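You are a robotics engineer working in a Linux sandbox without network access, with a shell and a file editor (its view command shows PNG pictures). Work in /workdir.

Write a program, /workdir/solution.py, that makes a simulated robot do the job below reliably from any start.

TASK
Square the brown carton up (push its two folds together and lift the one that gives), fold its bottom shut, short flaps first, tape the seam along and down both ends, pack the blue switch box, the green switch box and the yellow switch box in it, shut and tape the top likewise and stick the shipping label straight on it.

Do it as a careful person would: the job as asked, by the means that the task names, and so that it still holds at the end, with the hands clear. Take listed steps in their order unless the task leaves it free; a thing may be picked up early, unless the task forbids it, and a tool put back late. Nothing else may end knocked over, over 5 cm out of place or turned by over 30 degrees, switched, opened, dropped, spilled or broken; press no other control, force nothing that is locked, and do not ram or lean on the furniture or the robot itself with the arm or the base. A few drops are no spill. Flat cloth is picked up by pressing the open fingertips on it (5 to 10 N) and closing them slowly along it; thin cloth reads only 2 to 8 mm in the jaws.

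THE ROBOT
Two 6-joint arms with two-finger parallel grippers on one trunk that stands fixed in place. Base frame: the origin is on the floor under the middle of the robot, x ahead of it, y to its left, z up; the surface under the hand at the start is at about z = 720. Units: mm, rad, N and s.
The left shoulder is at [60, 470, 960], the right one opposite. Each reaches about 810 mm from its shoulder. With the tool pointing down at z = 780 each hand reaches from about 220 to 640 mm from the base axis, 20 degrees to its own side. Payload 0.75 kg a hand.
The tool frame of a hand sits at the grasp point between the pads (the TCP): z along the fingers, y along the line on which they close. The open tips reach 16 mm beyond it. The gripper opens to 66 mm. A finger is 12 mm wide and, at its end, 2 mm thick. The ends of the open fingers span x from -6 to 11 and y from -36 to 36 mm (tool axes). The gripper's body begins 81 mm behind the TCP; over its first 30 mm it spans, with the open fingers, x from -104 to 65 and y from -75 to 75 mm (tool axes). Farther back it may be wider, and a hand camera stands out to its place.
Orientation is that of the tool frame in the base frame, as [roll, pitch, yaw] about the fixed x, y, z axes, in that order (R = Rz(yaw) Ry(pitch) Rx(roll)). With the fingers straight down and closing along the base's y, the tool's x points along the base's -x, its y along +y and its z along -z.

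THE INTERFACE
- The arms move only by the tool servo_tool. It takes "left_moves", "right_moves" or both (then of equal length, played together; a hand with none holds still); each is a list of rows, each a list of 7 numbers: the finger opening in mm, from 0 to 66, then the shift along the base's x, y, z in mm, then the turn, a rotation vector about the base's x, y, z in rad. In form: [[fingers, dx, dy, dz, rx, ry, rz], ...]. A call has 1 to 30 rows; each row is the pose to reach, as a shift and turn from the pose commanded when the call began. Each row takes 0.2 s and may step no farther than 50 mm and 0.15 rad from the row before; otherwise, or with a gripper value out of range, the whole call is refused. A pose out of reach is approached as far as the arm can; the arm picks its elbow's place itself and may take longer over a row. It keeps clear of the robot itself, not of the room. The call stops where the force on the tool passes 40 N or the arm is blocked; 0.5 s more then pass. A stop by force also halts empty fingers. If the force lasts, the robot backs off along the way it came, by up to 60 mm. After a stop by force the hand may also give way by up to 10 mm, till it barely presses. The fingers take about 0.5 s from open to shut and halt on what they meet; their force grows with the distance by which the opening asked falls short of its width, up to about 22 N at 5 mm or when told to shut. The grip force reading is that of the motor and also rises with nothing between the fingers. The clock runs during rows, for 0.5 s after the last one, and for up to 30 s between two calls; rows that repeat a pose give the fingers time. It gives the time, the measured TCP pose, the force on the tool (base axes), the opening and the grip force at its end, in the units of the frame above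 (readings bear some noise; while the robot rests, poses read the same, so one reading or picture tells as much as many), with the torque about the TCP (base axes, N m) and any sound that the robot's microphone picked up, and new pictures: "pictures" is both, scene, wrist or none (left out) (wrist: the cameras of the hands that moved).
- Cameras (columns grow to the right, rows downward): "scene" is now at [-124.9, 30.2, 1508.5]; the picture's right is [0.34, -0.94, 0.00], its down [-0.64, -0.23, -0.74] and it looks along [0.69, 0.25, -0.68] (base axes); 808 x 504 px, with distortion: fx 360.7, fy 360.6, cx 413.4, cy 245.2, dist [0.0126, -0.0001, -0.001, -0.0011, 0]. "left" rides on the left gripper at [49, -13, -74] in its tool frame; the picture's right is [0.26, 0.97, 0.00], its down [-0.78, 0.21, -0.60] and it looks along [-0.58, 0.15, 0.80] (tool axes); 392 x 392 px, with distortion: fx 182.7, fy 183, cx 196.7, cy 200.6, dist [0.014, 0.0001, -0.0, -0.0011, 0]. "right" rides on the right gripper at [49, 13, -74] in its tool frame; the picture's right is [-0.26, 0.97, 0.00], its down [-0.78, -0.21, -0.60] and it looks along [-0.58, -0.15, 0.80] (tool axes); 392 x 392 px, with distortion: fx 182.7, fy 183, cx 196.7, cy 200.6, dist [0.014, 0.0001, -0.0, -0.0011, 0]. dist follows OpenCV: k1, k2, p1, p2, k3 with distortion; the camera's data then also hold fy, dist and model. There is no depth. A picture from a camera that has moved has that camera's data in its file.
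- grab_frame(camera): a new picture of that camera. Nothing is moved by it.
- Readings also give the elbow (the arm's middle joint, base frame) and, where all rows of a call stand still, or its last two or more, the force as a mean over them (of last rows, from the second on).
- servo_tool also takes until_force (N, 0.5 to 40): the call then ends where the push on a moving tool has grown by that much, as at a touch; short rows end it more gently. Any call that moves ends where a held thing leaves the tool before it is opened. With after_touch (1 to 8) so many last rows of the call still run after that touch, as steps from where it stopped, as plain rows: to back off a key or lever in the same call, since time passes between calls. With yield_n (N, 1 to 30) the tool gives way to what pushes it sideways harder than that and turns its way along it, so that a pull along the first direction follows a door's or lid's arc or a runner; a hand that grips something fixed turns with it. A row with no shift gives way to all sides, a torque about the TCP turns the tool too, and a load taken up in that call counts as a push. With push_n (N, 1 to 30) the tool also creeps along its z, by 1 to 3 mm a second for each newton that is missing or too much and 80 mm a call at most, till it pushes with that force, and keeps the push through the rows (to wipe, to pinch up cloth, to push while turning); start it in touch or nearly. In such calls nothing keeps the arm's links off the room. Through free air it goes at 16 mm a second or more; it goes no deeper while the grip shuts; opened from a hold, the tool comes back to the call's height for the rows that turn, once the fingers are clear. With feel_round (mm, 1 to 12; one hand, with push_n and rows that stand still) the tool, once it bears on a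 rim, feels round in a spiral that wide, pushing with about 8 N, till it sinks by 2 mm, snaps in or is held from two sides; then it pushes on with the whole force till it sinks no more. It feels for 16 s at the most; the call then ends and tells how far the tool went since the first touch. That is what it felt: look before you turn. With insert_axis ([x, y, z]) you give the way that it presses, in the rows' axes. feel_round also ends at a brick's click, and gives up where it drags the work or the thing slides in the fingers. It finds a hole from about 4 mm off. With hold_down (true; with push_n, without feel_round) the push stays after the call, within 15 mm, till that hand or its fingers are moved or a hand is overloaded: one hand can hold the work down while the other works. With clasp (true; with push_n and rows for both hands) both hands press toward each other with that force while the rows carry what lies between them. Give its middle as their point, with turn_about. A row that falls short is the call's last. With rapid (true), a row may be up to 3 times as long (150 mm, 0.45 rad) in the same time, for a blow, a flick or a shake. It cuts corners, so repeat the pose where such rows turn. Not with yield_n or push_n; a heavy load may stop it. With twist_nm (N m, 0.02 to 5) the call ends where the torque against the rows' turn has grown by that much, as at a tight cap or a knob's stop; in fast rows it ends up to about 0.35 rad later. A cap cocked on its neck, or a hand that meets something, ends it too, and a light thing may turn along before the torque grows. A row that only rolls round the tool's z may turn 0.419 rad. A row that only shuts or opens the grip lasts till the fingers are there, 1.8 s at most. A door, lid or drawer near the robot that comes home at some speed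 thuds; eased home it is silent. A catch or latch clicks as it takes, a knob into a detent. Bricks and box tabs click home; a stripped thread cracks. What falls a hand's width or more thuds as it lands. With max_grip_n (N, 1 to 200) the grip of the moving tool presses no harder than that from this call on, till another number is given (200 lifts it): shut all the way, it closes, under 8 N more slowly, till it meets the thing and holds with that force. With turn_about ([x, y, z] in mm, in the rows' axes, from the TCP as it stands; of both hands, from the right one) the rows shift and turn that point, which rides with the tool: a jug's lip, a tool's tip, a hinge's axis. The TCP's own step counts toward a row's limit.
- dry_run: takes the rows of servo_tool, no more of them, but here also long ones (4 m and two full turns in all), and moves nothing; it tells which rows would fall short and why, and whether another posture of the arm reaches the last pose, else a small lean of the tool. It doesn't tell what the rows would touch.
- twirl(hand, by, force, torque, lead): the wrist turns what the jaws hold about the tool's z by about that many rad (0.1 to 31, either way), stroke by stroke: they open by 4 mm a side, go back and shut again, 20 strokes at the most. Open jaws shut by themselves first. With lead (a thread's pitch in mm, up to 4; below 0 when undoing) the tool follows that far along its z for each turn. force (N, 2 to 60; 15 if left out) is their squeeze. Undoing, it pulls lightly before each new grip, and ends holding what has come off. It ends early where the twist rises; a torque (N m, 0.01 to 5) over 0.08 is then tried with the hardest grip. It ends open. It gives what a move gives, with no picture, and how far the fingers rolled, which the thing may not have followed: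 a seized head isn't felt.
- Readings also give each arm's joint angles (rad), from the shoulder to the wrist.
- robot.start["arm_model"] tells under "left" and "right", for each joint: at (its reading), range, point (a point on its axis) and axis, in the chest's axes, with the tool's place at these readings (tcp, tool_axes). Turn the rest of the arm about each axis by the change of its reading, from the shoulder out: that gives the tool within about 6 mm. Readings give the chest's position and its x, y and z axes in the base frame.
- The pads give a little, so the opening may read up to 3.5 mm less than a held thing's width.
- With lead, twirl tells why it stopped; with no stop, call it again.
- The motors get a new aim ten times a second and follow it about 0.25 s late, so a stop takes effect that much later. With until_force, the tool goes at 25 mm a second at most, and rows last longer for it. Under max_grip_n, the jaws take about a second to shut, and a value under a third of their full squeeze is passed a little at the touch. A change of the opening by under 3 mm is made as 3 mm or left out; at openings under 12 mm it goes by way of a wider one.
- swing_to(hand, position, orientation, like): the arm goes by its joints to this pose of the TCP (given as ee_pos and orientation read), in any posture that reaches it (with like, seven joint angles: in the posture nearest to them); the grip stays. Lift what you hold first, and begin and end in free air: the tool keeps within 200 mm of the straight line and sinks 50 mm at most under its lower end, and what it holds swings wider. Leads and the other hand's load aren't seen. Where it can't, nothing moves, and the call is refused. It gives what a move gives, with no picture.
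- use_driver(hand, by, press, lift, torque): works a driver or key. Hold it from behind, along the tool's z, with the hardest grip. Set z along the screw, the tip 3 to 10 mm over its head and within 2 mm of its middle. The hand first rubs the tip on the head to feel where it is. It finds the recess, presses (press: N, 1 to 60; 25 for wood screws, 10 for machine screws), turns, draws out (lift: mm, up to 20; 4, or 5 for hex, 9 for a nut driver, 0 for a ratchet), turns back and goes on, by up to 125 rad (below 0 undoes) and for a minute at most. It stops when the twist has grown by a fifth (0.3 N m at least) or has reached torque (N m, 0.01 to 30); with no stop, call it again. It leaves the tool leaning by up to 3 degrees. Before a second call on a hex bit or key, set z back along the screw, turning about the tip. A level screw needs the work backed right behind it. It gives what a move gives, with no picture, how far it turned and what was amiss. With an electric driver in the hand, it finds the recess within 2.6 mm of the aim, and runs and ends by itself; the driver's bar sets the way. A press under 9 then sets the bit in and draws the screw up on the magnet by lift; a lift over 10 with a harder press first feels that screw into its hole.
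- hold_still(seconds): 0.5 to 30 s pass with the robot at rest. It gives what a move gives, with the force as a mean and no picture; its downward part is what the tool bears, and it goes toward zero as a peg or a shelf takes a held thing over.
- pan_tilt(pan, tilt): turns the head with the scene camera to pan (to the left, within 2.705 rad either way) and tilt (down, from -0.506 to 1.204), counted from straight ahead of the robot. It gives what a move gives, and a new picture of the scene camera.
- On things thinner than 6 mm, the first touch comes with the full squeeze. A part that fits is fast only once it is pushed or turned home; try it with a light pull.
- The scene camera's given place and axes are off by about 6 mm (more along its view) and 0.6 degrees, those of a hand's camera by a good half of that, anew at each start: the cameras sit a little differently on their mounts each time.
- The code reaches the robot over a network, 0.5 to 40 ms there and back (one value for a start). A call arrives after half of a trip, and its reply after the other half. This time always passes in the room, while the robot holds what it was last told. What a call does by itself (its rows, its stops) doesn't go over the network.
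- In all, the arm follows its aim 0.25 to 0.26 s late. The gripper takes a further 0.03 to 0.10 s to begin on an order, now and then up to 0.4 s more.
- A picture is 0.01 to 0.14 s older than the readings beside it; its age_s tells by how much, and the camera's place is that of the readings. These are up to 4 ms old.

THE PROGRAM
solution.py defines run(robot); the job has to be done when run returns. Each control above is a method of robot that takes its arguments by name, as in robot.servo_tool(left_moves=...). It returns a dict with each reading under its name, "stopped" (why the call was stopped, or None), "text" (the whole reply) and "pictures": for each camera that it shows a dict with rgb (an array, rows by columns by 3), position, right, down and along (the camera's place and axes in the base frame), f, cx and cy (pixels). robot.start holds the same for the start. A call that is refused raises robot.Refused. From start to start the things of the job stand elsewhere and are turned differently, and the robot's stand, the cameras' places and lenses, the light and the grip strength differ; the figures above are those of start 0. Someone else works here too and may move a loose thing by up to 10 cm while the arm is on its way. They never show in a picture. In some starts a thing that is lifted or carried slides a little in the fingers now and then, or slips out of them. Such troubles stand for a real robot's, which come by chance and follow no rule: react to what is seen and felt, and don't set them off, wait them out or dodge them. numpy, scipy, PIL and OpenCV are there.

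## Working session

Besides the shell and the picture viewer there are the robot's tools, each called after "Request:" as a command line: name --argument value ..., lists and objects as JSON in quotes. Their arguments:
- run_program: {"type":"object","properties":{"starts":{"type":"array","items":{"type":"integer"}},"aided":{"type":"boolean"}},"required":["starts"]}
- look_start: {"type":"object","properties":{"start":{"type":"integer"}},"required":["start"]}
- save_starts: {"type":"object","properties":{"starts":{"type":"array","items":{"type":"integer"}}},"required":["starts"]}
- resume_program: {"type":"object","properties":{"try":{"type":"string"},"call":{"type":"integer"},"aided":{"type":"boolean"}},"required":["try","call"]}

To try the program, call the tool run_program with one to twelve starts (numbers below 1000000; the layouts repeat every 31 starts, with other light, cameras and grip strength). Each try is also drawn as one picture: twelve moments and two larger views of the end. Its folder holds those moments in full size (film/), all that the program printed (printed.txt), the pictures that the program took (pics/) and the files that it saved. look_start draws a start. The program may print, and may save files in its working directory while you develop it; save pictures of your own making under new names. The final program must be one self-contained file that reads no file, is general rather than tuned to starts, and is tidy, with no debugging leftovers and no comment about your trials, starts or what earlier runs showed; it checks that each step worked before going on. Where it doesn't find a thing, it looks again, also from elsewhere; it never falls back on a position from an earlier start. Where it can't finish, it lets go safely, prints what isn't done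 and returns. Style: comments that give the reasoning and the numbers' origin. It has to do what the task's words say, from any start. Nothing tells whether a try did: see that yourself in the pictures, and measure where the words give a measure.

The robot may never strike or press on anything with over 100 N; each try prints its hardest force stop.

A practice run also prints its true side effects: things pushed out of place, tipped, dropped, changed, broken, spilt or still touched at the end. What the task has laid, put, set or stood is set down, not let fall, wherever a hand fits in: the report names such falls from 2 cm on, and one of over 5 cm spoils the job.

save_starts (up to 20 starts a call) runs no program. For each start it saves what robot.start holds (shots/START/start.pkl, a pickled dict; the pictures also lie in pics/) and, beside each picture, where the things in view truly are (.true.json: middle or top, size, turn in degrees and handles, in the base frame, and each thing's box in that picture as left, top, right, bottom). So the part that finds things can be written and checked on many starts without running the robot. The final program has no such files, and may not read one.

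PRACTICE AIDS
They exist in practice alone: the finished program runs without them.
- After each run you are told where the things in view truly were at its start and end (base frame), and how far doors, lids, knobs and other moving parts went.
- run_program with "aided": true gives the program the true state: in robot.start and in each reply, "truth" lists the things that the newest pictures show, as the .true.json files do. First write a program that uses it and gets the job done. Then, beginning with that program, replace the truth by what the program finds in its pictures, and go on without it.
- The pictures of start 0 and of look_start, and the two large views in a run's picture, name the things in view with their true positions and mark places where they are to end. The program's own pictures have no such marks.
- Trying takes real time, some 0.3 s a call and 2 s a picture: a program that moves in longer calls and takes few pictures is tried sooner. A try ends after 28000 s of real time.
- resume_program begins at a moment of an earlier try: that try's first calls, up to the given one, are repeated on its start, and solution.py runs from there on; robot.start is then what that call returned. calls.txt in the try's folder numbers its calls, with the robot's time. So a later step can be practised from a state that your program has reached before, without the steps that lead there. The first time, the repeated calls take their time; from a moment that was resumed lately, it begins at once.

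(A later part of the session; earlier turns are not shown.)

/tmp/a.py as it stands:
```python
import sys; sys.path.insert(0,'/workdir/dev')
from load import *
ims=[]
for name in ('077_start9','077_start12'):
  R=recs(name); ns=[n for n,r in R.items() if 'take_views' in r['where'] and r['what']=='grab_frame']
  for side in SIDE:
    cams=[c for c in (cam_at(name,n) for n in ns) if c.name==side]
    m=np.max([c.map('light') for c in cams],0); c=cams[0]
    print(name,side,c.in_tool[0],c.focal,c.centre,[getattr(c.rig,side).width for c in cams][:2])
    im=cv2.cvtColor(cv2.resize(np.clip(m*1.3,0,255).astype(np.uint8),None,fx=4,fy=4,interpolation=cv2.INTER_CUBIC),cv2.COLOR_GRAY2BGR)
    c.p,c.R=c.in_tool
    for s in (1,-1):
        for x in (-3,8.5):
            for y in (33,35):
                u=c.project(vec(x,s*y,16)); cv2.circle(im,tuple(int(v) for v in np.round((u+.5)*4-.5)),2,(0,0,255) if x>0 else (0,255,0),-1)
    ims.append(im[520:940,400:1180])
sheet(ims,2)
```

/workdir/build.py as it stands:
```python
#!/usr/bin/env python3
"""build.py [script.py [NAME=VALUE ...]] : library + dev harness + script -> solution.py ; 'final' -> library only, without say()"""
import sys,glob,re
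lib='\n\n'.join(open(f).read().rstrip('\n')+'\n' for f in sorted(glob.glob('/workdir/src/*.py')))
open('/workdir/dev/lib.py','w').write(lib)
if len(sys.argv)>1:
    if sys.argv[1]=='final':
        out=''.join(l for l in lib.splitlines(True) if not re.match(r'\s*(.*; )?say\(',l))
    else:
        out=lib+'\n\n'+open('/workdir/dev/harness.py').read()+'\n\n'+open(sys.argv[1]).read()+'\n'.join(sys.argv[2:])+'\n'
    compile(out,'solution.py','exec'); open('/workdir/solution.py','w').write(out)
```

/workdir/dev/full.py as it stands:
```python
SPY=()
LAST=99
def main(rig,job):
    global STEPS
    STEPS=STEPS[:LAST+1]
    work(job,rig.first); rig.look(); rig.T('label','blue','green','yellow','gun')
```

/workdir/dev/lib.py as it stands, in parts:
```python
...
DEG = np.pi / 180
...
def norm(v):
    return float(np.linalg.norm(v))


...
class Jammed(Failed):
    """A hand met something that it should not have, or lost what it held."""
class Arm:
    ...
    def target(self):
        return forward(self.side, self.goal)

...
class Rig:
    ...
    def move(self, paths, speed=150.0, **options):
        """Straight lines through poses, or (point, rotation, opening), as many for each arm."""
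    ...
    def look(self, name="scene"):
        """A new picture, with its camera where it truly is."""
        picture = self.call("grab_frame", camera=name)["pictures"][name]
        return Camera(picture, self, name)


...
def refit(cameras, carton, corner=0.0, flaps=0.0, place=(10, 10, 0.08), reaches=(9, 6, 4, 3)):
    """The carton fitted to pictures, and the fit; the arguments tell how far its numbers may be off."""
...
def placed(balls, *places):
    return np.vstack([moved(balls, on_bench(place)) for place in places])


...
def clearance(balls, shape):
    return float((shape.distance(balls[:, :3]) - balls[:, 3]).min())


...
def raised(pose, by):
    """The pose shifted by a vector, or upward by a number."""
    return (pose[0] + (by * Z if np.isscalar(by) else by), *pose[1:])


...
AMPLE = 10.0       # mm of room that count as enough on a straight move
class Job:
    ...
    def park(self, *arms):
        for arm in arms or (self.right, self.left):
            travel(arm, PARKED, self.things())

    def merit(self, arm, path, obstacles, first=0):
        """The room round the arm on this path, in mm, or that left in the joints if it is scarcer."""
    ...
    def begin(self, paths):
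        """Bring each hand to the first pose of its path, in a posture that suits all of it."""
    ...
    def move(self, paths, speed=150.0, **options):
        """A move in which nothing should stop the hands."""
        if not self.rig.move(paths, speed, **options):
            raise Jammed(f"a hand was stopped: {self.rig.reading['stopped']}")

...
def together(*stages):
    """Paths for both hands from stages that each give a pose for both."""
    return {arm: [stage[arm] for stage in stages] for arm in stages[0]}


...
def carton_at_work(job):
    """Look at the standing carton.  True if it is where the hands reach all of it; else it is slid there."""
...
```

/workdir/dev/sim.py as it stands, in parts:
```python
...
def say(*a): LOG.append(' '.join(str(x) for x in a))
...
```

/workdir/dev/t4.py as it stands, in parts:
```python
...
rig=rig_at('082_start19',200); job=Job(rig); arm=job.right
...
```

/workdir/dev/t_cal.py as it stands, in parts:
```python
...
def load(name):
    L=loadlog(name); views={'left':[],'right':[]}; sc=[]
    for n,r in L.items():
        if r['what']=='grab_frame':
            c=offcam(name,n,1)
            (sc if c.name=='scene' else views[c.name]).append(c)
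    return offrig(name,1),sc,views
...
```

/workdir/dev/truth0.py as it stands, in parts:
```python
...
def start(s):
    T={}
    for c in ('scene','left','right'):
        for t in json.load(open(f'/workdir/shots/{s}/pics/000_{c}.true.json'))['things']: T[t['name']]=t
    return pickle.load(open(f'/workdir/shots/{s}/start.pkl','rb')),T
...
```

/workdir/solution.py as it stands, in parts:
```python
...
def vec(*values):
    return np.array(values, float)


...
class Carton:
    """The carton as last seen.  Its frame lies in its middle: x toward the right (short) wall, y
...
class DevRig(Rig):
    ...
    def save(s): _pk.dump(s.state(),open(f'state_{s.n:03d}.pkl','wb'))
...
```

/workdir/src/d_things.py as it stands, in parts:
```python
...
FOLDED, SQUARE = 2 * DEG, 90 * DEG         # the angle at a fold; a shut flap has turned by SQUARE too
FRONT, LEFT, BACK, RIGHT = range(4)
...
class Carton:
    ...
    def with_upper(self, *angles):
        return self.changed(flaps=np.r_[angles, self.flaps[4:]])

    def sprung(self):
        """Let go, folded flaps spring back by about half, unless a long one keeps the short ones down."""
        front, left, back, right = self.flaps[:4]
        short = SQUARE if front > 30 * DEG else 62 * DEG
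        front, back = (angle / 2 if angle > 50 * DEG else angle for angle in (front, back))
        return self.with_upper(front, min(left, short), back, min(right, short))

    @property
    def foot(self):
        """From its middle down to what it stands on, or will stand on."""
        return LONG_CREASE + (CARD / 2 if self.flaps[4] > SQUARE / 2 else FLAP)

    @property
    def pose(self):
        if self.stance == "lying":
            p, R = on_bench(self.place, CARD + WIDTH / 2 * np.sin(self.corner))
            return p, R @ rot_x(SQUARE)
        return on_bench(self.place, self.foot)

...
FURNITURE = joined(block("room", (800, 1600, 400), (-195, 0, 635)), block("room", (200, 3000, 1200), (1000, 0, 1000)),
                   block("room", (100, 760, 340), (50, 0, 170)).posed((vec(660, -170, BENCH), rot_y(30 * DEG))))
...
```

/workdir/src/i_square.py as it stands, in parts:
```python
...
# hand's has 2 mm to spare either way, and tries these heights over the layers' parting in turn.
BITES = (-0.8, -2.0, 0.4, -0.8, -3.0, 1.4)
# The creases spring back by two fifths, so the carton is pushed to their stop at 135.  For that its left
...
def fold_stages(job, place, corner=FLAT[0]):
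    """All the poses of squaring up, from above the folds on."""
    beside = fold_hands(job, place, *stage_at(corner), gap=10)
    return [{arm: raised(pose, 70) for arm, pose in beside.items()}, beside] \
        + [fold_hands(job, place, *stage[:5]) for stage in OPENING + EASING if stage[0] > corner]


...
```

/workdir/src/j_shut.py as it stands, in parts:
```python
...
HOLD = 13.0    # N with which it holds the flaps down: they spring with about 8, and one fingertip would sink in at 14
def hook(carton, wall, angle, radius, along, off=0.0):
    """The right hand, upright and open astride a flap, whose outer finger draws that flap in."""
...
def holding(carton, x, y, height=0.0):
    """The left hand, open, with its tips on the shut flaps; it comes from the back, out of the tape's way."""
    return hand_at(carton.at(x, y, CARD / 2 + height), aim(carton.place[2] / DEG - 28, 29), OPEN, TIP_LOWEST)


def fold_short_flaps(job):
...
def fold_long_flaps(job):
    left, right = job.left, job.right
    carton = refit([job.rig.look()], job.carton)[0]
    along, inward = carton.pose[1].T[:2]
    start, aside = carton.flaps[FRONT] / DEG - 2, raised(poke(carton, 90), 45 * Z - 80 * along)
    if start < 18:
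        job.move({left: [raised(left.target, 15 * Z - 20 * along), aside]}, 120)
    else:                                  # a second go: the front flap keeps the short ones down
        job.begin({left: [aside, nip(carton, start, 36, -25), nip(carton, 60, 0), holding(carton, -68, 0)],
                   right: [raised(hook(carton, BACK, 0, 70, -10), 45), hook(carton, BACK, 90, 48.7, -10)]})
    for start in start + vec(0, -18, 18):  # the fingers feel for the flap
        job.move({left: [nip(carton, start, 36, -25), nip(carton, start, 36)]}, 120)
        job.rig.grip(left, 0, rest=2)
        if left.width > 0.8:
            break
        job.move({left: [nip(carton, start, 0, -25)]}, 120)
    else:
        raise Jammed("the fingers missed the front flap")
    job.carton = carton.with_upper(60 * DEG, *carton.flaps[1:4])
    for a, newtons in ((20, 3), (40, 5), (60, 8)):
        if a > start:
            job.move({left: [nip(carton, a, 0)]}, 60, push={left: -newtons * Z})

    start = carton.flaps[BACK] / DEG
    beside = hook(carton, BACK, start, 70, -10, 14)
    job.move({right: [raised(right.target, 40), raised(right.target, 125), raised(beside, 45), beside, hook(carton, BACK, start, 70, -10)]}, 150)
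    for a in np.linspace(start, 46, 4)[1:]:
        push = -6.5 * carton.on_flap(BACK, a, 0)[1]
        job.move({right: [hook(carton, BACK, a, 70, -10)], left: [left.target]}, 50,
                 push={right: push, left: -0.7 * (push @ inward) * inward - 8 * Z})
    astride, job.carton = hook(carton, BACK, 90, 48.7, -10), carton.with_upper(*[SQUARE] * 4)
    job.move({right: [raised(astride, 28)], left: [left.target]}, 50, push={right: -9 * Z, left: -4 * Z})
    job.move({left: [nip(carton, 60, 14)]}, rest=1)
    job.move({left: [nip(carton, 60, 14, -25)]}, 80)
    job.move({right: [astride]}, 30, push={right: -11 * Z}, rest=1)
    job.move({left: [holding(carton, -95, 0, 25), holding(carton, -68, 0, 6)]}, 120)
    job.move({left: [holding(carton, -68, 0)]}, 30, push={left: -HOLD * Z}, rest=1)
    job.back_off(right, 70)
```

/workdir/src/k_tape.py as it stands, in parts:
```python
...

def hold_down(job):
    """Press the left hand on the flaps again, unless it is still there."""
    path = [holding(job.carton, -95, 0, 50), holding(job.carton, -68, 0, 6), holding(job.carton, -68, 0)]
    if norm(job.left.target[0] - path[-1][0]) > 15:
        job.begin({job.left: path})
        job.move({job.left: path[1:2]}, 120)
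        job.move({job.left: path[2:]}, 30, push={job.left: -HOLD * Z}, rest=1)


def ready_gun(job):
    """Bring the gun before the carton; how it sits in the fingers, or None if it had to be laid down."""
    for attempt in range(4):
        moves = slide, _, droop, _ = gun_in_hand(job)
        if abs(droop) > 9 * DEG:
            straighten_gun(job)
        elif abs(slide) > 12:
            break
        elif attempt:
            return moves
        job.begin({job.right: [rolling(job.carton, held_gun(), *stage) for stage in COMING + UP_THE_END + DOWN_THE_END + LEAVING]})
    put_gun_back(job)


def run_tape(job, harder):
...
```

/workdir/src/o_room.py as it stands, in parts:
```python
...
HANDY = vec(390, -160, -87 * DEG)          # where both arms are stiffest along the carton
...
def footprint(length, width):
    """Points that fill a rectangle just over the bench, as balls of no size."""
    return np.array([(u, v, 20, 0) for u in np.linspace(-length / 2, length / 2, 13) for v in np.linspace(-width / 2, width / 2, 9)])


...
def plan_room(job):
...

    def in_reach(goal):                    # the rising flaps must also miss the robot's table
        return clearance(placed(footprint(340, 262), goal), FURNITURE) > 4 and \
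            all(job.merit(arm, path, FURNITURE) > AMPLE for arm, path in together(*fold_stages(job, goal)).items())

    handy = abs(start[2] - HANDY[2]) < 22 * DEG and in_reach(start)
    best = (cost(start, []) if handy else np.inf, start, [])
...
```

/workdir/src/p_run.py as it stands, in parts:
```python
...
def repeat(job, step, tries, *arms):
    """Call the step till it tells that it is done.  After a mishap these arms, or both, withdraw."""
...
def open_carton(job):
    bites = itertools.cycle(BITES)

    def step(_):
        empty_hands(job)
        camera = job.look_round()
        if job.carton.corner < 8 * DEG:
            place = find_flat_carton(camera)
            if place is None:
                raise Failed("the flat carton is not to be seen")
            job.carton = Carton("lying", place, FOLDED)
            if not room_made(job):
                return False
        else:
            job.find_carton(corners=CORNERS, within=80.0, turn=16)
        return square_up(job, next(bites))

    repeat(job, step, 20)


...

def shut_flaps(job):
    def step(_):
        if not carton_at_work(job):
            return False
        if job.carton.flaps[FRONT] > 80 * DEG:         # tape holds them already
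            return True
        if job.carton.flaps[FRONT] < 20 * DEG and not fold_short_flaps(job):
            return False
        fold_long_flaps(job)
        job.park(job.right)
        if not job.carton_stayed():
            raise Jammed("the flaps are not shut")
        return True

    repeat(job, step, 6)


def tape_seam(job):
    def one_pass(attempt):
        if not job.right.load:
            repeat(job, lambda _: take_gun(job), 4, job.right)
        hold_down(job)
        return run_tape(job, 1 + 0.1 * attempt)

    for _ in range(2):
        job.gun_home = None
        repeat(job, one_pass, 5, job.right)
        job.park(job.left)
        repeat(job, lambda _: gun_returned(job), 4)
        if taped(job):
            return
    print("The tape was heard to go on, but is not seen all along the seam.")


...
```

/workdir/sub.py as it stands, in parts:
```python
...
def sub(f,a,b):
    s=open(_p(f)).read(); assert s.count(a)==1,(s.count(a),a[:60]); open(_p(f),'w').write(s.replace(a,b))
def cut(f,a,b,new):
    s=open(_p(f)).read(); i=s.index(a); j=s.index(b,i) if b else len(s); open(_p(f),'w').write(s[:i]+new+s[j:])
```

```bash
cd /workdir; cat src/m_pack.py; cat src/n_label.py
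```

```text
# ----------------------------------------------------------------------------------------------
# The switch boxes.  A box's frame lies under its middle, x along it; a grip is the hand in that frame.
# ----------------------------------------------------------------------------------------------
BOX_MASS = 0.2
BOX_BALLS = np.array([(x, 0, BOX[2] / 2, 38) for x in (-38, 0, 38)])
FLOOR = 2 * CARD + 0.5             # of the carton, over the bench


def box_grip(dip, ahead=0.0):
    return hand_at(vec(ahead, 0, BOX[2] - 19), aim(0, dip))


# Only at this slant does the hand fit between the long flaps: its camera then ends 110 mm before
# the fingertips and its mount 35 mm beyond them, so the box is held that far beyond its middle.
PACKING_GRIP = box_grip(60, 30)
PLAIN_GRIPS = [box_grip(dip) for dip in (80, 65, 50)] + [box_grip(65, ahead) for ahead in (-36, 30)]
OFF_MIDDLE = 27.0                  # the gripper, 154 mm wide, gets no nearer to an end of the carton
RELAY = vec(350, 20)               # where both hands get at a box with ease
STRETCHED = 1.14                   # rad at the shoulder; leaning out farther, its motor cannot lift a box
SLOT = 76.0                        # the room that a box needs with the fingers beside it


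def reaching(place, grip, opening=OPEN):
    """The hand's way down onto a box at this place."""
    grasp = compose(on_bench(place), grip)
    return [(*raised(grasp, height), opening) for height in (110, 35, 0)]


def way_to_box(job, arm, place, grips, obstacles):
    """The best way down to a box that stands there: its merit, the grip, and the place end for end as it
    suits.  The fingers count as closed on it, as their slanted backs just nudge a close neighbour aside."""
    options = []
    for grip, spot in itertools.product(grips, (place, place + np.pi * Z)):
        path = reaching(spot, grip, BOX[1])
        merit = min(job.merit(arm, path, obstacles), AMPLE)
        if merit > -np.inf:
            merit = min(merit, 250 * (STRETCHED - inverse(arm.side, *path[-1][:2])[1]))
        options.append((merit, grip, spot))
    return max(options, key=lambda option: option[0])


def take_box(job, arm, colour, grip):
    """Lift the box; False if it has gone."""
    place = way_to_box(job, arm, job.places[colour], [grip], job.things(colour))[2]
    job.begin({arm: reaching(place, grip)})
    for stage, speed in ((1, 150), (2, 50)):
        camera = job.rig.look(arm.side)
        place = Fit(lambda x: [(camera, box_shape(colour, x))], place, (5, 5, 0.06), (14, 9, 6, 4), spacing=4).x
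        say('   box',colour,place/(1,1,DEG),round(filled(camera, box_shape(colour, place)),2))
        if filled(camera, box_shape(colour, place)) < 0.7:
            break
        job.move({arm: [reaching(place, grip)[stage]]}, speed)
    else:
        if arm.pose[0][2] < arm.target[0][2] + 7:      # else a finger stands on something
            job.rig.grip(arm, 0, rest=2)
    if not BOX[2] - 6 < arm.width < BOX[1] + 5:
        job.let_go(arm)
        job.move({arm: reaching(place, grip)[:1]})
        job.note(colour, find_box(job.rig.look(arm.side), colour))
        return False
    del job.places[colour]
    job.carried = (arm, colour, place, grip)
    p, R = invert(grip)
    arm.load, arm.held = (BOX_MASS, p + R @ (BOX[2] / 2 * Z)), moved(BOX_BALLS, (p, R))
    job.back_off(arm, 100, 100)
    return True


def set_box_down(job, arm, colour, place, grip):
    path = reaching(place, grip, 0.0)
    job.begin({arm: path})
    job.move({arm: [raised(path[2], 15)]})
    job.move({arm: path[2:]}, 30, push={arm: -1 * Z}, rest=1)
    job.let_go(arm)
    job.places[colour] = place
    job.back_off(arm, 90)


def place_for_box(job, colour, reserved):
    """An arm, its grip, and a place to which it can bring the box, clear of the reserved balls; or
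    None.  Best is one from which the right hand can pack it, else one that the left can come back to."""
    standing = Carton("upright", WORK).shape()
    now, later = job.things(colour), joined(job.things(colour, "carton"), standing)
    others = joined(job.things(colour, "bench"), standing)
    holds = sorted(((way_to_box(job, arm, job.places[colour], [grip], now)[0], arm, grip)
                    for grip in PLAIN_GRIPS for arm in (job.right, job.left)), key=lambda hold: -hold[0])
    holds = [hold[1:] for hold in holds if hold[0] > min(holds[0][0] - 2, 3)]
    # The bench's near edge and its sides may lie close, but what stands on it shows how far it goes.
    across = np.concatenate([shape.centres[:, 1] + s * np.abs(shape.axes[:, 1]).sum(1) for shape in job.shapes() for s in (1, -1)])
    spots = []
    for x, y in sorted(((x, y) for x in range(320, 680, 20) for y in range(-600, 400, 20)), key=lambda s: norm(s - RELAY)):
        for turn in (0, -30, 30, -60, 60, 90):
            spot = vec(x, y, heading(vec(x, y) - shoulder("right")[:2]) + turn * DEG)
            balls = placed(BOX_BALLS, spot)
            if across.min() + 26 < balls[:, 1].min() and balls[:, 1].max() < across.max() - 26:
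                spots.append((min([clearance(balls, others)] + [gap_between(balls, zone) + 6 for zone in reserved]), spot))
    for need, direct in ((AMPLE - 1, True), (3, True), (3, False))[:2 + len(reserved)]:
        for spot in (spot for room, spot in spots if room > need):
            if not direct or way_to_box(job, job.right, spot, [PACKING_GRIP], later)[0] > need:
                for arm, grip in holds:
                    merit, _, place = way_to_box(job, arm, spot, [grip], now if direct else joined(now, later))
                    if merit > need and (direct or arm is job.left):
                        return arm, grip, place
    return None


def shift_box(job, colour, *reserved):
    """Set the box down in a better place; False if there is none."""
    plan = place_for_box(job, colour, reserved)
    say('   shift',colour,job.places[colour]/(1,1,DEG),plan and (plan[0].side,plan[2]/(1,1,DEG)))
    if plan:
        arm, grip, place = plan
        if take_box(job, arm, colour, grip):
            set_box_down(job, arm, colour, place, grip)
    return bool(plan)


def empty_hands(job):
    """What a mishap has left in a hand goes back where it stood."""
    for arm in job.rig.arms:
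        if arm.load and arm.load[0] == BOX_MASS:
            set_box_down(job, *job.carried)
        elif arm.load:
            put_gun_back(job)


def in_carton(carton, x, y):
    """The place of a box that lies across the carton."""
    return vec(*carton.at(x, y, 0)[:2], carton.place[2] + SQUARE)


def look_inside(job):
    """For each box in the carton, from where to where it reaches along the carton."""
    arm, carton = job.right, job.carton
    R = aim(carton.place[2] / DEG + 90, 98)
    job.begin({arm: [(*hand_at(carton.at(0, -35, 205), R, local=CAMERA_AT), OPEN)]})
    camera, (p, R), inside = job.rig.look("right"), carton.pose, {}
    for colour in BOXES:
        place = find_box(camera, colour, FLOOR)
        if place is not None:
            x, y, _ = (on_bench(place)[0] - p) @ R
            half = np.abs(level(place[2] - carton.place[2])) @ BOX / 2
            if abs(x) < LENGTH / 2 and abs(y) < WIDTH / 2:
                inside[colour] = (x - half, x + half)
            say('   inside',colour,np.round((x,y,half)))
    return inside


def free_span(inside):
    """The stretch of the carton's floor without a box on it that the hand can best get at."""
    ends = [-LENGTH / 2, *np.ravel(sorted(inside.values())), LENGTH / 2]
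    return max(zip(ends[::2], ends[1::2]), key=lambda span: np.ptp(np.clip(span, -65, 65)))


def make_room(job, low, high):
    """Push the boxes to the carton's ends with the backs of the fingers."""
    arm, carton = job.right, job.carton

    def pushing(x, height, opening):
        return (*compose(on_bench(in_carton(carton, x, 12), FLOOR + height + 7), box_grip(68, 17)), opening)

    start = np.clip((low + high) / 2, -24, 24)
    job.begin({arm: [pushing(start, 170, 0.0), pushing(start, 0, 0.0)]})
    if not job.carton_stayed():
        return
    job.move({arm: [pushing(start, 130, 0.0), pushing(start, 32, 0.0)]}, 120)
    job.move({arm: [pushing(start, 0, 0.0)]}, 60)
    for edge, x in ((low, -18), (high, 18)):
        if abs(edge) < 50:
            # Opened at a stroke, the fingers would knock the box over.
            job.move({arm: [pushing(start + k * (x - start), 0, arm.opening + k * (OPEN - arm.opening))
                            for k in np.linspace(0.2, 1, 5)]}, 40, rest=1)
            start = x
    job.move({arm: [pushing(start / 2, 30, OPEN), pushing(start / 2, 170, OPEN)]}, 120)


def put_in(job, x):
    arm, carton = job.right, job.carton

    def carrying(y, height, opening=0.0):
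        return (*compose(on_bench(in_carton(carton, x, y), FLOOR + height), PACKING_GRIP), opening)

    job.begin({arm: [carrying(2, 225), carrying(12, 0)]})
    if not job.carton_stayed():
        raise Jammed("the carton has been moved")
    job.move({arm: [carrying(2, 160), carrying(12, 110), carrying(12, 12)]}, 100)
    job.move({arm: [carrying(12, 0)]}, 30, push={arm: -1 * Z}, rest=1)
    job.let_go(arm, 62.0)
    job.move({arm: [carrying(12, 38, 62.0), carrying(12, 170, 62.0), carrying(12, 200, 62.0)]}, 120)


def pack_next(job):
    """One step toward a packed carton; True once all the boxes are seen to lie in it."""
    empty_hands(job)
    if not carton_at_work(job):
        return False
    inside = look_inside(job) if set(BOXES) - set(job.places) else {}
    waiting = [colour for colour in BOXES if colour not in inside]
    if not waiting:
        return True
    colour, (low, high) = waiting[0], free_span(inside)
    # The first box goes toward the left end, the second toward the right, the last between them.
    x = np.clip((-OFF_MIDDLE, OFF_MIDDLE, (low + high) / 2)[len(inside)], -OFF_MIDDLE, OFF_MIDDLE)
    if min(x - low, high - x) < SLOT / 2:
        make_room(job, low, high)
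    elif colour not in job.places:
        job.places[colour] = job.search(colour)
    elif way_to_box(job, job.right, job.places[colour], [PACKING_GRIP], job.things(colour))[0] > 2:
        if take_box(job, job.right, colour, PACKING_GRIP):
            put_in(job, x)
    elif not shift_box(job, colour):
        raise Failed(f"the {colour} box is out of reach")
    return False
# ----------------------------------------------------------------------------------------------
# The label.  Its near end sticks out of the feeder by 20 mm, where the left hand pinches it.
# ----------------------------------------------------------------------------------------------
BITE = 11.0
LABEL_OFF_SEAM = 35.0              # it then lies on one flap, along the seam, 10 mm from the edge


def on_label(place, height, skew, roll, opening, back=0.0):
    """The left hand at the near end of a label.  It dips by the slant of its fingers' backs."""
    point = vec(*place[:2], height) + (BITE - LABEL[0] / 2) * level(place[2]) - back * level(place[2] + skew * DEG)
    return hand_at(point, aim(place[2] / DEG + skew, 26, roll), opening)


def peeling(place, *grip):
    return [on_label(place, FEEDER_TOP + height, *grip, opening, back) for height, opening, back in
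            ((80, 24, 45), (3, 24, 35), (0, 24, 0), (15, 0, 0), (40, 0, 10), (150, 0, 35))]


def laying(place, top, *grip):
    """The label droops, so its far end touches first, and sticks; the hand then sinks round that end."""
    return [on_label(place, top + height, *grip, opening, back) for height, opening, back in
            ((120, 0, -4), (75, 0, -4), (48, 0, -4), (10, 0, 3), (12, 14, 3), (13, 14, 40), (70, 14, 80))]


def pressing(place, top, x, height=0.0):
    """The right hand's fingertips across the label."""
    return hand_at(vec(*place[:2], top + height) + x * level(place[2]), aim(place[2] / DEG, 90), 50.0)


def label_place(carton, side):
    return vec(*carton.at(0, side * LABEL_OFF_SEAM, 0)[:2], carton.place[2])


def label_seen(job, place, height, skew=0.0, droop=0.0):
    """The place of the label as the right hand's camera sees it from above, or None.  Its near end is
    so high, and it droops along the fingers; what counts is its far edge, which sticks first."""
    spot = vec(*place[:2], height + 175) + 25 * level(place[2])
    job.begin({job.right: [hand_at(spot, aim(place[2] / DEG, 103), OPEN, CAMERA_AT)]})
    camera, hinge = job.rig.look("right"), vec(BITE - LABEL[0] / 2, 0, 0)

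    def shape(x):
        return block("white", LABEL, -hinge).posed(
            compose(on_bench(x, height - BENCH), (hinge, from_rotvec(x[3] * level(skew * DEG + SQUARE)))))

    fit = Fit(lambda x: [(camera, shape(x))], (*place, droop), (8, 8, 0.15, 0.01 + droop / 5), (30, 20, 12, 8, 5), spacing=4)
    label = shape(fit.x)
    angle = heading(label.axes[0][:, 1]) - SQUARE
    seen = vec(*(label.centres[0] + label.axes[0][:, 0] - (LABEL[0] / 2 - 20 * droop) * level(angle))[:2], place[2] + wrap(angle - place[2]))
    say('   label',place/(1,1,DEG),fit.x/(1,1,DEG,DEG),seen/(1,1,DEG),round(fit.share,2),round(filled(camera,label),2))
    return seen if fit.share > 0.4 and filled(camera, label) > 0.8 else None


def stick_label(job):
    job.look_round()
    left, right, carton = job.left, job.right, job.find_carton()
    source, top = job.places["label"], carton.at(0, 0, CARD / 2)[2]
    options = []
    for skew in (0, 15, -15, 30, -30):
        for roll in (90, -90):
            peel = job.merit(left, peeling(source, skew, roll), job.things("label"))
            for side in (1, -1):
                lay = job.merit(left, laying(label_place(carton, side), top, skew, roll), job.things("carton"))
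                options.append((min(peel, lay, AMPLE) - 0.01 * abs(skew), side, (skew, roll)))
    _, side, grip = max(options, key=lambda option: option[0])
    say('   plan',_,side,grip)
    job.begin({left: peeling(source, *grip)})
    camera = job.rig.look("left")
    source = Fit(lambda x: [(camera, LABEL_SHAPE.posed(on_bench(x)))], source, (4, 4, 0.04), (12, 8, 5, 3), spacing=4).x
    say('   source',job.places['label']/(1,1,DEG),source/(1,1,DEG),filled(camera, LABEL_SHAPE.posed(on_bench(source))))
    if filled(camera, LABEL_SHAPE.posed(on_bench(source))) < 0.7:
        return False
    path = peeling(source, *grip)
    job.move({left: path[1:2]}, 100)
    job.move({left: path[2:3]}, 40)
    job.rig.grip(left, 0, rest=2)
    job.move({left: path[3:5]}, 30)
    job.move({left: path[5:]}, 80)
    p, R = compose(invert(path[2][:2]), on_bench(source, FEEDER_TOP - BENCH - 15))
    left.held = [(*(p + R @ vec(x, 0, 0)), 40) for x in (-10, 30)]

    goal = label_place(carton, side)
    job.begin({left: laying(goal, top, *grip)})
    job.move({left: laying(goal, top, *grip)[1:2]}, 80)
    left.held = ()
    seen = label_seen(job, goal, top + 75, grip[0], 0.55)
    if seen is None:
        raise Jammed("the label is not in the hand")
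    aimed = 2 * goal - seen
    path = laying(aimed, top, *grip)
    job.move({left: path[1:2]}, 40)
    job.move({left: path[2:4]}, 25)
    job.move({right: [pressing(goal, top, 25, 70), pressing(goal, top, 25, 8)]}, 100)
    job.move({right: [pressing(goal, top, 25)]}, 30, push={right: -10 * Z}, rest=1)
    job.move({left: path[4:5]}, 30, rest=1)
    job.move({left: path[5:6]}, 30)
    job.move({left: path[6:]}, 100)
    for x in (48, 0, -25, -48):
        job.move({right: [raised(right.target, 10), pressing(goal, top, x, 10)]}, 80)
        job.move({right: [pressing(goal, top, x)]}, 30, push={right: -10 * Z}, rest=1)
    job.back_off(right, 70)
    seen = label_seen(job, goal, top)
    if seen is None or abs(wrap(seen[2] - goal[2])) > 10 * DEG:
        print("The label does not seem to lie straight on the carton.")
    return True
```

```bash
cd /workdir; python3 - <<'E'
from sub import *
sub('i_square.py','BITES = (-0.8, -2.0, 0.4, -0.8, -3.0, 1.4)','BITES = (1.2, 0.0, 2.4, 1.2, -1.2, 3.5)')
sub('o_room.py','''    def in_reach(goal):                    # the rising flaps must also miss the robot's table
        return clearance(placed(footprint(340, 262), goal), FURNITURE) > 4 and \\
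            all(job.merit(arm, path, FURNITURE) > AMPLE for arm, path in together(*fold_stages(job, goal)).items())

    handy = abs(start[2] - HANDY[2]) < 22 * DEG and in_reach(start)''','''    def in_reach(goal, room=AMPLE):        # the rising flaps must also miss the robot's table
        return clearance(placed(footprint(340, 262), goal), FURNITURE) > room - 6 and \\
            all(job.merit(arm, path, FURNITURE) > room for arm, path in together(*fold_stages(job, goal)).items())

    handy = abs(start[2] - HANDY[2]) < 22 * DEG and in_reach(start, 5)     # a slide ends a few mm off its goal''')
sub('p_run.py','repeat(job, step, 20)','repeat(job, step, 30)')
cut('d_things.py','    def sprung(self):','    @property\n    def foot','''    def sprung(self):
        """Let go, folded flaps spring back by about half, unless a long one keeps the short ones down."""
        front, left, back, right = self.flaps[:4]
        front, short = (30 * DEG if 55 * DEG < front < 80 * DEG else front), (SQUARE if front > 20 * DEG else 62 * DEG)
        return self.with_upper(*np.minimum((front, left, back, right), (51 * DEG, short) * 2))

    def shut(self):
        return self.with_upper(*[SQUARE] * 4)

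''')
sub('j_shut.py','carton.with_upper(*[SQUARE] * 4)','carton.shut()')
sub('j_shut.py','''    if start < 18:
        job.move({left: [raised(left.target, 15 * Z - 20 * along), aside]}, 120)
    else:''','''    if start < 18:
        job.move({left: [raised(left.target, 15 * Z - 20 * along), aside]}, 120)
        lifting = [raised(right.target, 40), raised(right.target, 125)]
    else:''')
sub('j_shut.py','''hook(carton, BACK, 90, 48.7, -10)]})
''','''hook(carton, BACK, 90, 48.7, -10)]})
        lifting = []
''')
sub('j_shut.py','[raised(right.target, 40), raised(right.target, 125), raised(beside, 45)','[*lifting, raised(beside, 45)')
cut('k_tape.py','def hold_down(job):','def ready_gun','')
open('src/j_shut.py','a').write('''

def hold_down(job):
    """Press the left hand on the folded flaps again, unless it is still there."""
    left, carton = job.left, job.carton
    path = [holding(carton, -85, 0, 75), holding(carton, -68, 0, 6), holding(carton, -68, 0)]
    if norm(left.target[0] - path[-1][0]) > 15:
        job.carton = carton.sprung()
        job.begin({left: path})
        job.move({left: path[1:2]}, 80)
        job.move({left: path[2:]}, 30, push={left: -HOLD * Z}, rest=1)
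    job.carton = carton.shut()


def flaps_are_shut(job):
    """A flap that stands up spoils the carton's outline, and one that has jammed keeps the hand up."""
    carton, fit = refit([job.rig.look()], job.carton)
    say('   shut?',carton.place/(1,1,DEG),round(fit.share,2),job.left.pose[0][2] - job.left.target[0][2])
    if fit.share < 0.3 or job.left.pose[0][2] > job.left.target[0][2] + 12:
        return False
    job.carton = carton
    return True
''')
cut('p_run.py','def shut_flaps(job):','def tape_seam','''def shut_flaps(job):
    def step(_):
        if not carton_at_work(job):
            return False
        if job.carton.flaps[BACK] > 30 * DEG:          # all four have been folded
            hold_down(job)
        elif job.carton.flaps[FRONT] > 20 * DEG or fold_short_flaps(job):
            fold_long_flaps(job)
            job.park(job.right)
        else:
            return False
        if not flaps_are_shut(job):
            raise Jammed("the flaps are not shut")
        return True

    repeat(job, step, 6)


''')
E
cat sub.py; cat simall.sh; cat dev/sim.py | head -120
```

```text
def _p(f): return '/workdir/src/'+f+('' if f.endswith('.py') else '.py')
def sub(f,a,b):
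    s=open(_p(f)).read(); assert s.count(a)==1,(s.count(a),a[:60]); open(_p(f),'w').write(s.replace(a,b))
def cut(f,a,b,new):
    s=open(_p(f)).read(); i=s.index(a); j=s.index(b,i) if b else len(s); open(_p(f),'w').write(s[:i]+new+s[j:])
cd /workdir; python3 build.py; (python3 dev/a.py "${1:-range(0,16)}" b > /tmp/o1 2>&1 & python3 dev/a.py "${2:-range(16,31)}" c > /tmp/o2 2>&1; wait); cat /tmp/o1 /tmp/o2 | sed 's/run_tape.[rl].arms:[-0-9]* *//g;s/run_tape.r.furn:-[0-4] *//;s/shift //g;s/set_box_down.r.furn:[-0-9]* *//;s/\(blue\|green\|yellow\) \[[-0-9 .]*\] */\1>/g;s/right/R/g;s/left/L/g;s/  */ /g' | grep -v '^ *$'
"""offline: plans the whole job on a layout with a robot that just follows"""
from lay import *
import lib,time,traceback
LOG=[]
def say(*a): LOG.append(' '.join(str(x) for x in a))
lib.say=say
class F: share=0.9
class FakeFit:
    def __init__(s,scene,start,*a,**k): s.x=np.array(start,float); s.share=.9; s.misses=np.zeros(9); s.expected=9
def where():
    fs=[f.name for f in traceback.extract_stack()[:-2] if f.filename.endswith('lib.py')]
    return [f for f in fs if f not in('play','move','swing','grip','<lambda>','<listcomp>','<dictcomp>','back_off','let_go','go','roll','squeeze')]
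def fake(s):
    job=layout(s); rig=job.rig; rig.tight={}
    lib.Fit=FakeFit; lib.filled=lambda *a:1.0; lib.refit=lambda c,carton,*a,**k:(carton,F); lib.tape_contrast=lambda *a:1
    lib.gun_in_hand=lambda job,*a:(lib.hold_gun(job.right),np.zeros(4))[1]
    rig.reading=dict(rig.reading); rig.look=lambda name='scene':None; rig.call=lambda *a,**k:{}
    job.carton_stayed=lambda:True; job.find_carton=lambda *a,**k:job.carton; job.look_round=lambda:job.park(); lib.find_gun=lambda c:job.gun_home
    def play(rows,push=None,rest=0,**k):
        w=where(); key=w[-1] if w[-1] not in('travel',) else None
        for arm,steps in rows.items():
            o=[b for b in rig.arms if b is not arm][0]
            if key:
                for i,(q,op) in enumerate(steps):
                    held=arm.held; arm.held=held[:10] if len(held)==30 else held; b=arm_balls(arm,q,op); arm.held=held; vals={'arms':gap_between(b,arm_balls(o,rows[o][i][0] if o in rows else o.goal,rows[o][i][1] if o in rows else None)),'furn':clearance(b,FURNITURE),'joint':100*joint_room(q)}
                    for n,p in job.places.items():
                        if not(n in key or (n in BOXES and 'box' in key and n==getattr(job,'cur',None))): vals[n]=clearance(b,bulk_of(n,p))
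                    for n,v in vals.items(): kk=(key,arm.side[0],n); rig.tight[kk]=min(rig.tight.get(kk,99),v)
            arm.goal,arm.opening=steps[-1]
            rig.reading[arm.side+'_joint angles']=np.insert(arm.goal-arm.offset,2,0).tolist()
            rig.reading[arm.side+'_grip_width']=max(arm.opening,22 if any('gun' in x for x in w) else 52 if any('box' in x for x in w) else 2)
        if 'run_tape' in w: rig.sounds+=['rip']
        return True
    rig.play=play
    for n in('take_box',):
        def tb(job,arm,colour,grips,_f=ORIG): job.cur=colour; return _f(job,arm,colour,grips)
        lib.take_box=tb
    return job
ORIG=lib.take_box
def report(job,lim=6):
    return ' '.join(f'{k[0]}.{k[1]}.{k[2]}:{v:.0f}' for k,v in job.rig.tight.items() if v<lim)
```

```bash
cd /workdir; python3 build.py dev/full.py; mkdir -p /tmp/t && cd /tmp/t && python3 - <<'E'
import sys,pickle; sys.path.insert(0,'/workdir')
import solution as S
class R: start=pickle.load(open('/workdir/shots/0/start.pkl','rb'))
rig=S.DevRig(R); rig.job.carton=S.Carton('lying',(1,2,3)).sprung(); rig.job.carried=(rig.right,'blue',S.vec(1,2,3),S.PACKING_GRIP); rig.save()
print(pickle.load(open('state_000.pkl','rb'))[2]['job']['carried'][:3])
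c=S.Carton('inverted',(1,2,3))
for up in ((0,0,0,0),(0,90,0,90),(60,90,0,90),(90,90,90,90)):
    k=c.with_upper(*S.vec(*up)*S.DEG).sprung(); print(k.flaps[:4]/S.DEG,k.sprung().flaps[:4]/S.DEG)
E
cd /workdir; cat dev/a.py; timeout 500 bash simall.sh "(0,4)" "(13,19)"; python3 build.py dev/full.py
```

```text
('Arm', 'right', 'blue')
[0. 0. 0. 0.] [0. 0. 0. 0.]
[ 0. 62.  0. 62.] [ 0. 62.  0. 62.]
[30. 90.  0. 90.] [30. 90.  0. 90.]
[51. 90. 51. 90.] [51. 90. 51. 90.]
from sim import *
ims=[]
for s in eval(sys.argv[1]):
    job=fake(s); LOG.clear(); t=time.time(); first=[(job.carton.shape(),(220,220,220))]+[(bulk_of(c,job.places[c]),(220,220,220)) for c in BOXES]
    try:
        for k in range(7):
            if room_made(job): break
            job.park()
        ims.append(draw(job,str(s),first))
        square_up(job,24); stand_up(job,'inverted'); job.park()
        for half in (0,1):
            fold_short_flaps(job); fold_long_flaps(job); job.park(job.right); take_gun(job); run_tape(job,1); job.park(job.left); put_gun_back(job); taped(job)
            if half: break
            move_carton(job,LAID_DOWN); job.park(); stand_up(job,'upright')
            for c,x in zip(BOXES,(-27,27,0)):
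                job.park()
                for _ in range(4):
                    if way_to_box(job, job.right, job.places[c], [PACKING_GRIP], job.things(c))[0] > 2: break
                    if not shift_box(job,c): raise Failed('noplace '+c)
                    job.park()
                lib.take_box(job,job.right,c,PACKING_GRIP); put_in(job,x)
            job.park()
        lib.label_seen=lambda job,place,*a:place
        stick_label(job)
    except Failed as e: LOG.append('FAILED '+str(e)+' '+str([f.name for f in traceback.extract_tb(e.__traceback__)][1:4]))
    import re
    print(s,round(time.time()-t),sum('slide' in l for l in LOG),re.sub(r'\.\d| (?= )|[(),\']','','|'.join(l.strip() for l in LOG if l.split()[0] in('shift','FAILED')).replace('array','').replace('. ',' ').replace('.,',','))[:420],'\n    ',' '.join(x for x in report(job,2).split() if 'gun' not in x.split('.')[0] or 'furn' not in x),flush=True)
sheet(ims,4,f'/workdir/v/{sys.argv[2]}.png')
0 24 1 blue>R [ 600 -360 71]|green>L [340 20 240]|yellow>L [340 20 60] 
4 19 1 blue>L [320 140 246]|blue>L [340 20 60]|green>L [340 20 60]|yellow>L [340 20 60] 
 take_box.l.green:-1 set_box_down.l.green:-0 
13 17 1 blue>L [340 0 29]|green>L [340 20 60]|yellow>L [340 20 60] 
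19 26 2 blue>R [ 600 -400 97]|green>R [340 20 60]|yellow>L [340 20 60] 
```

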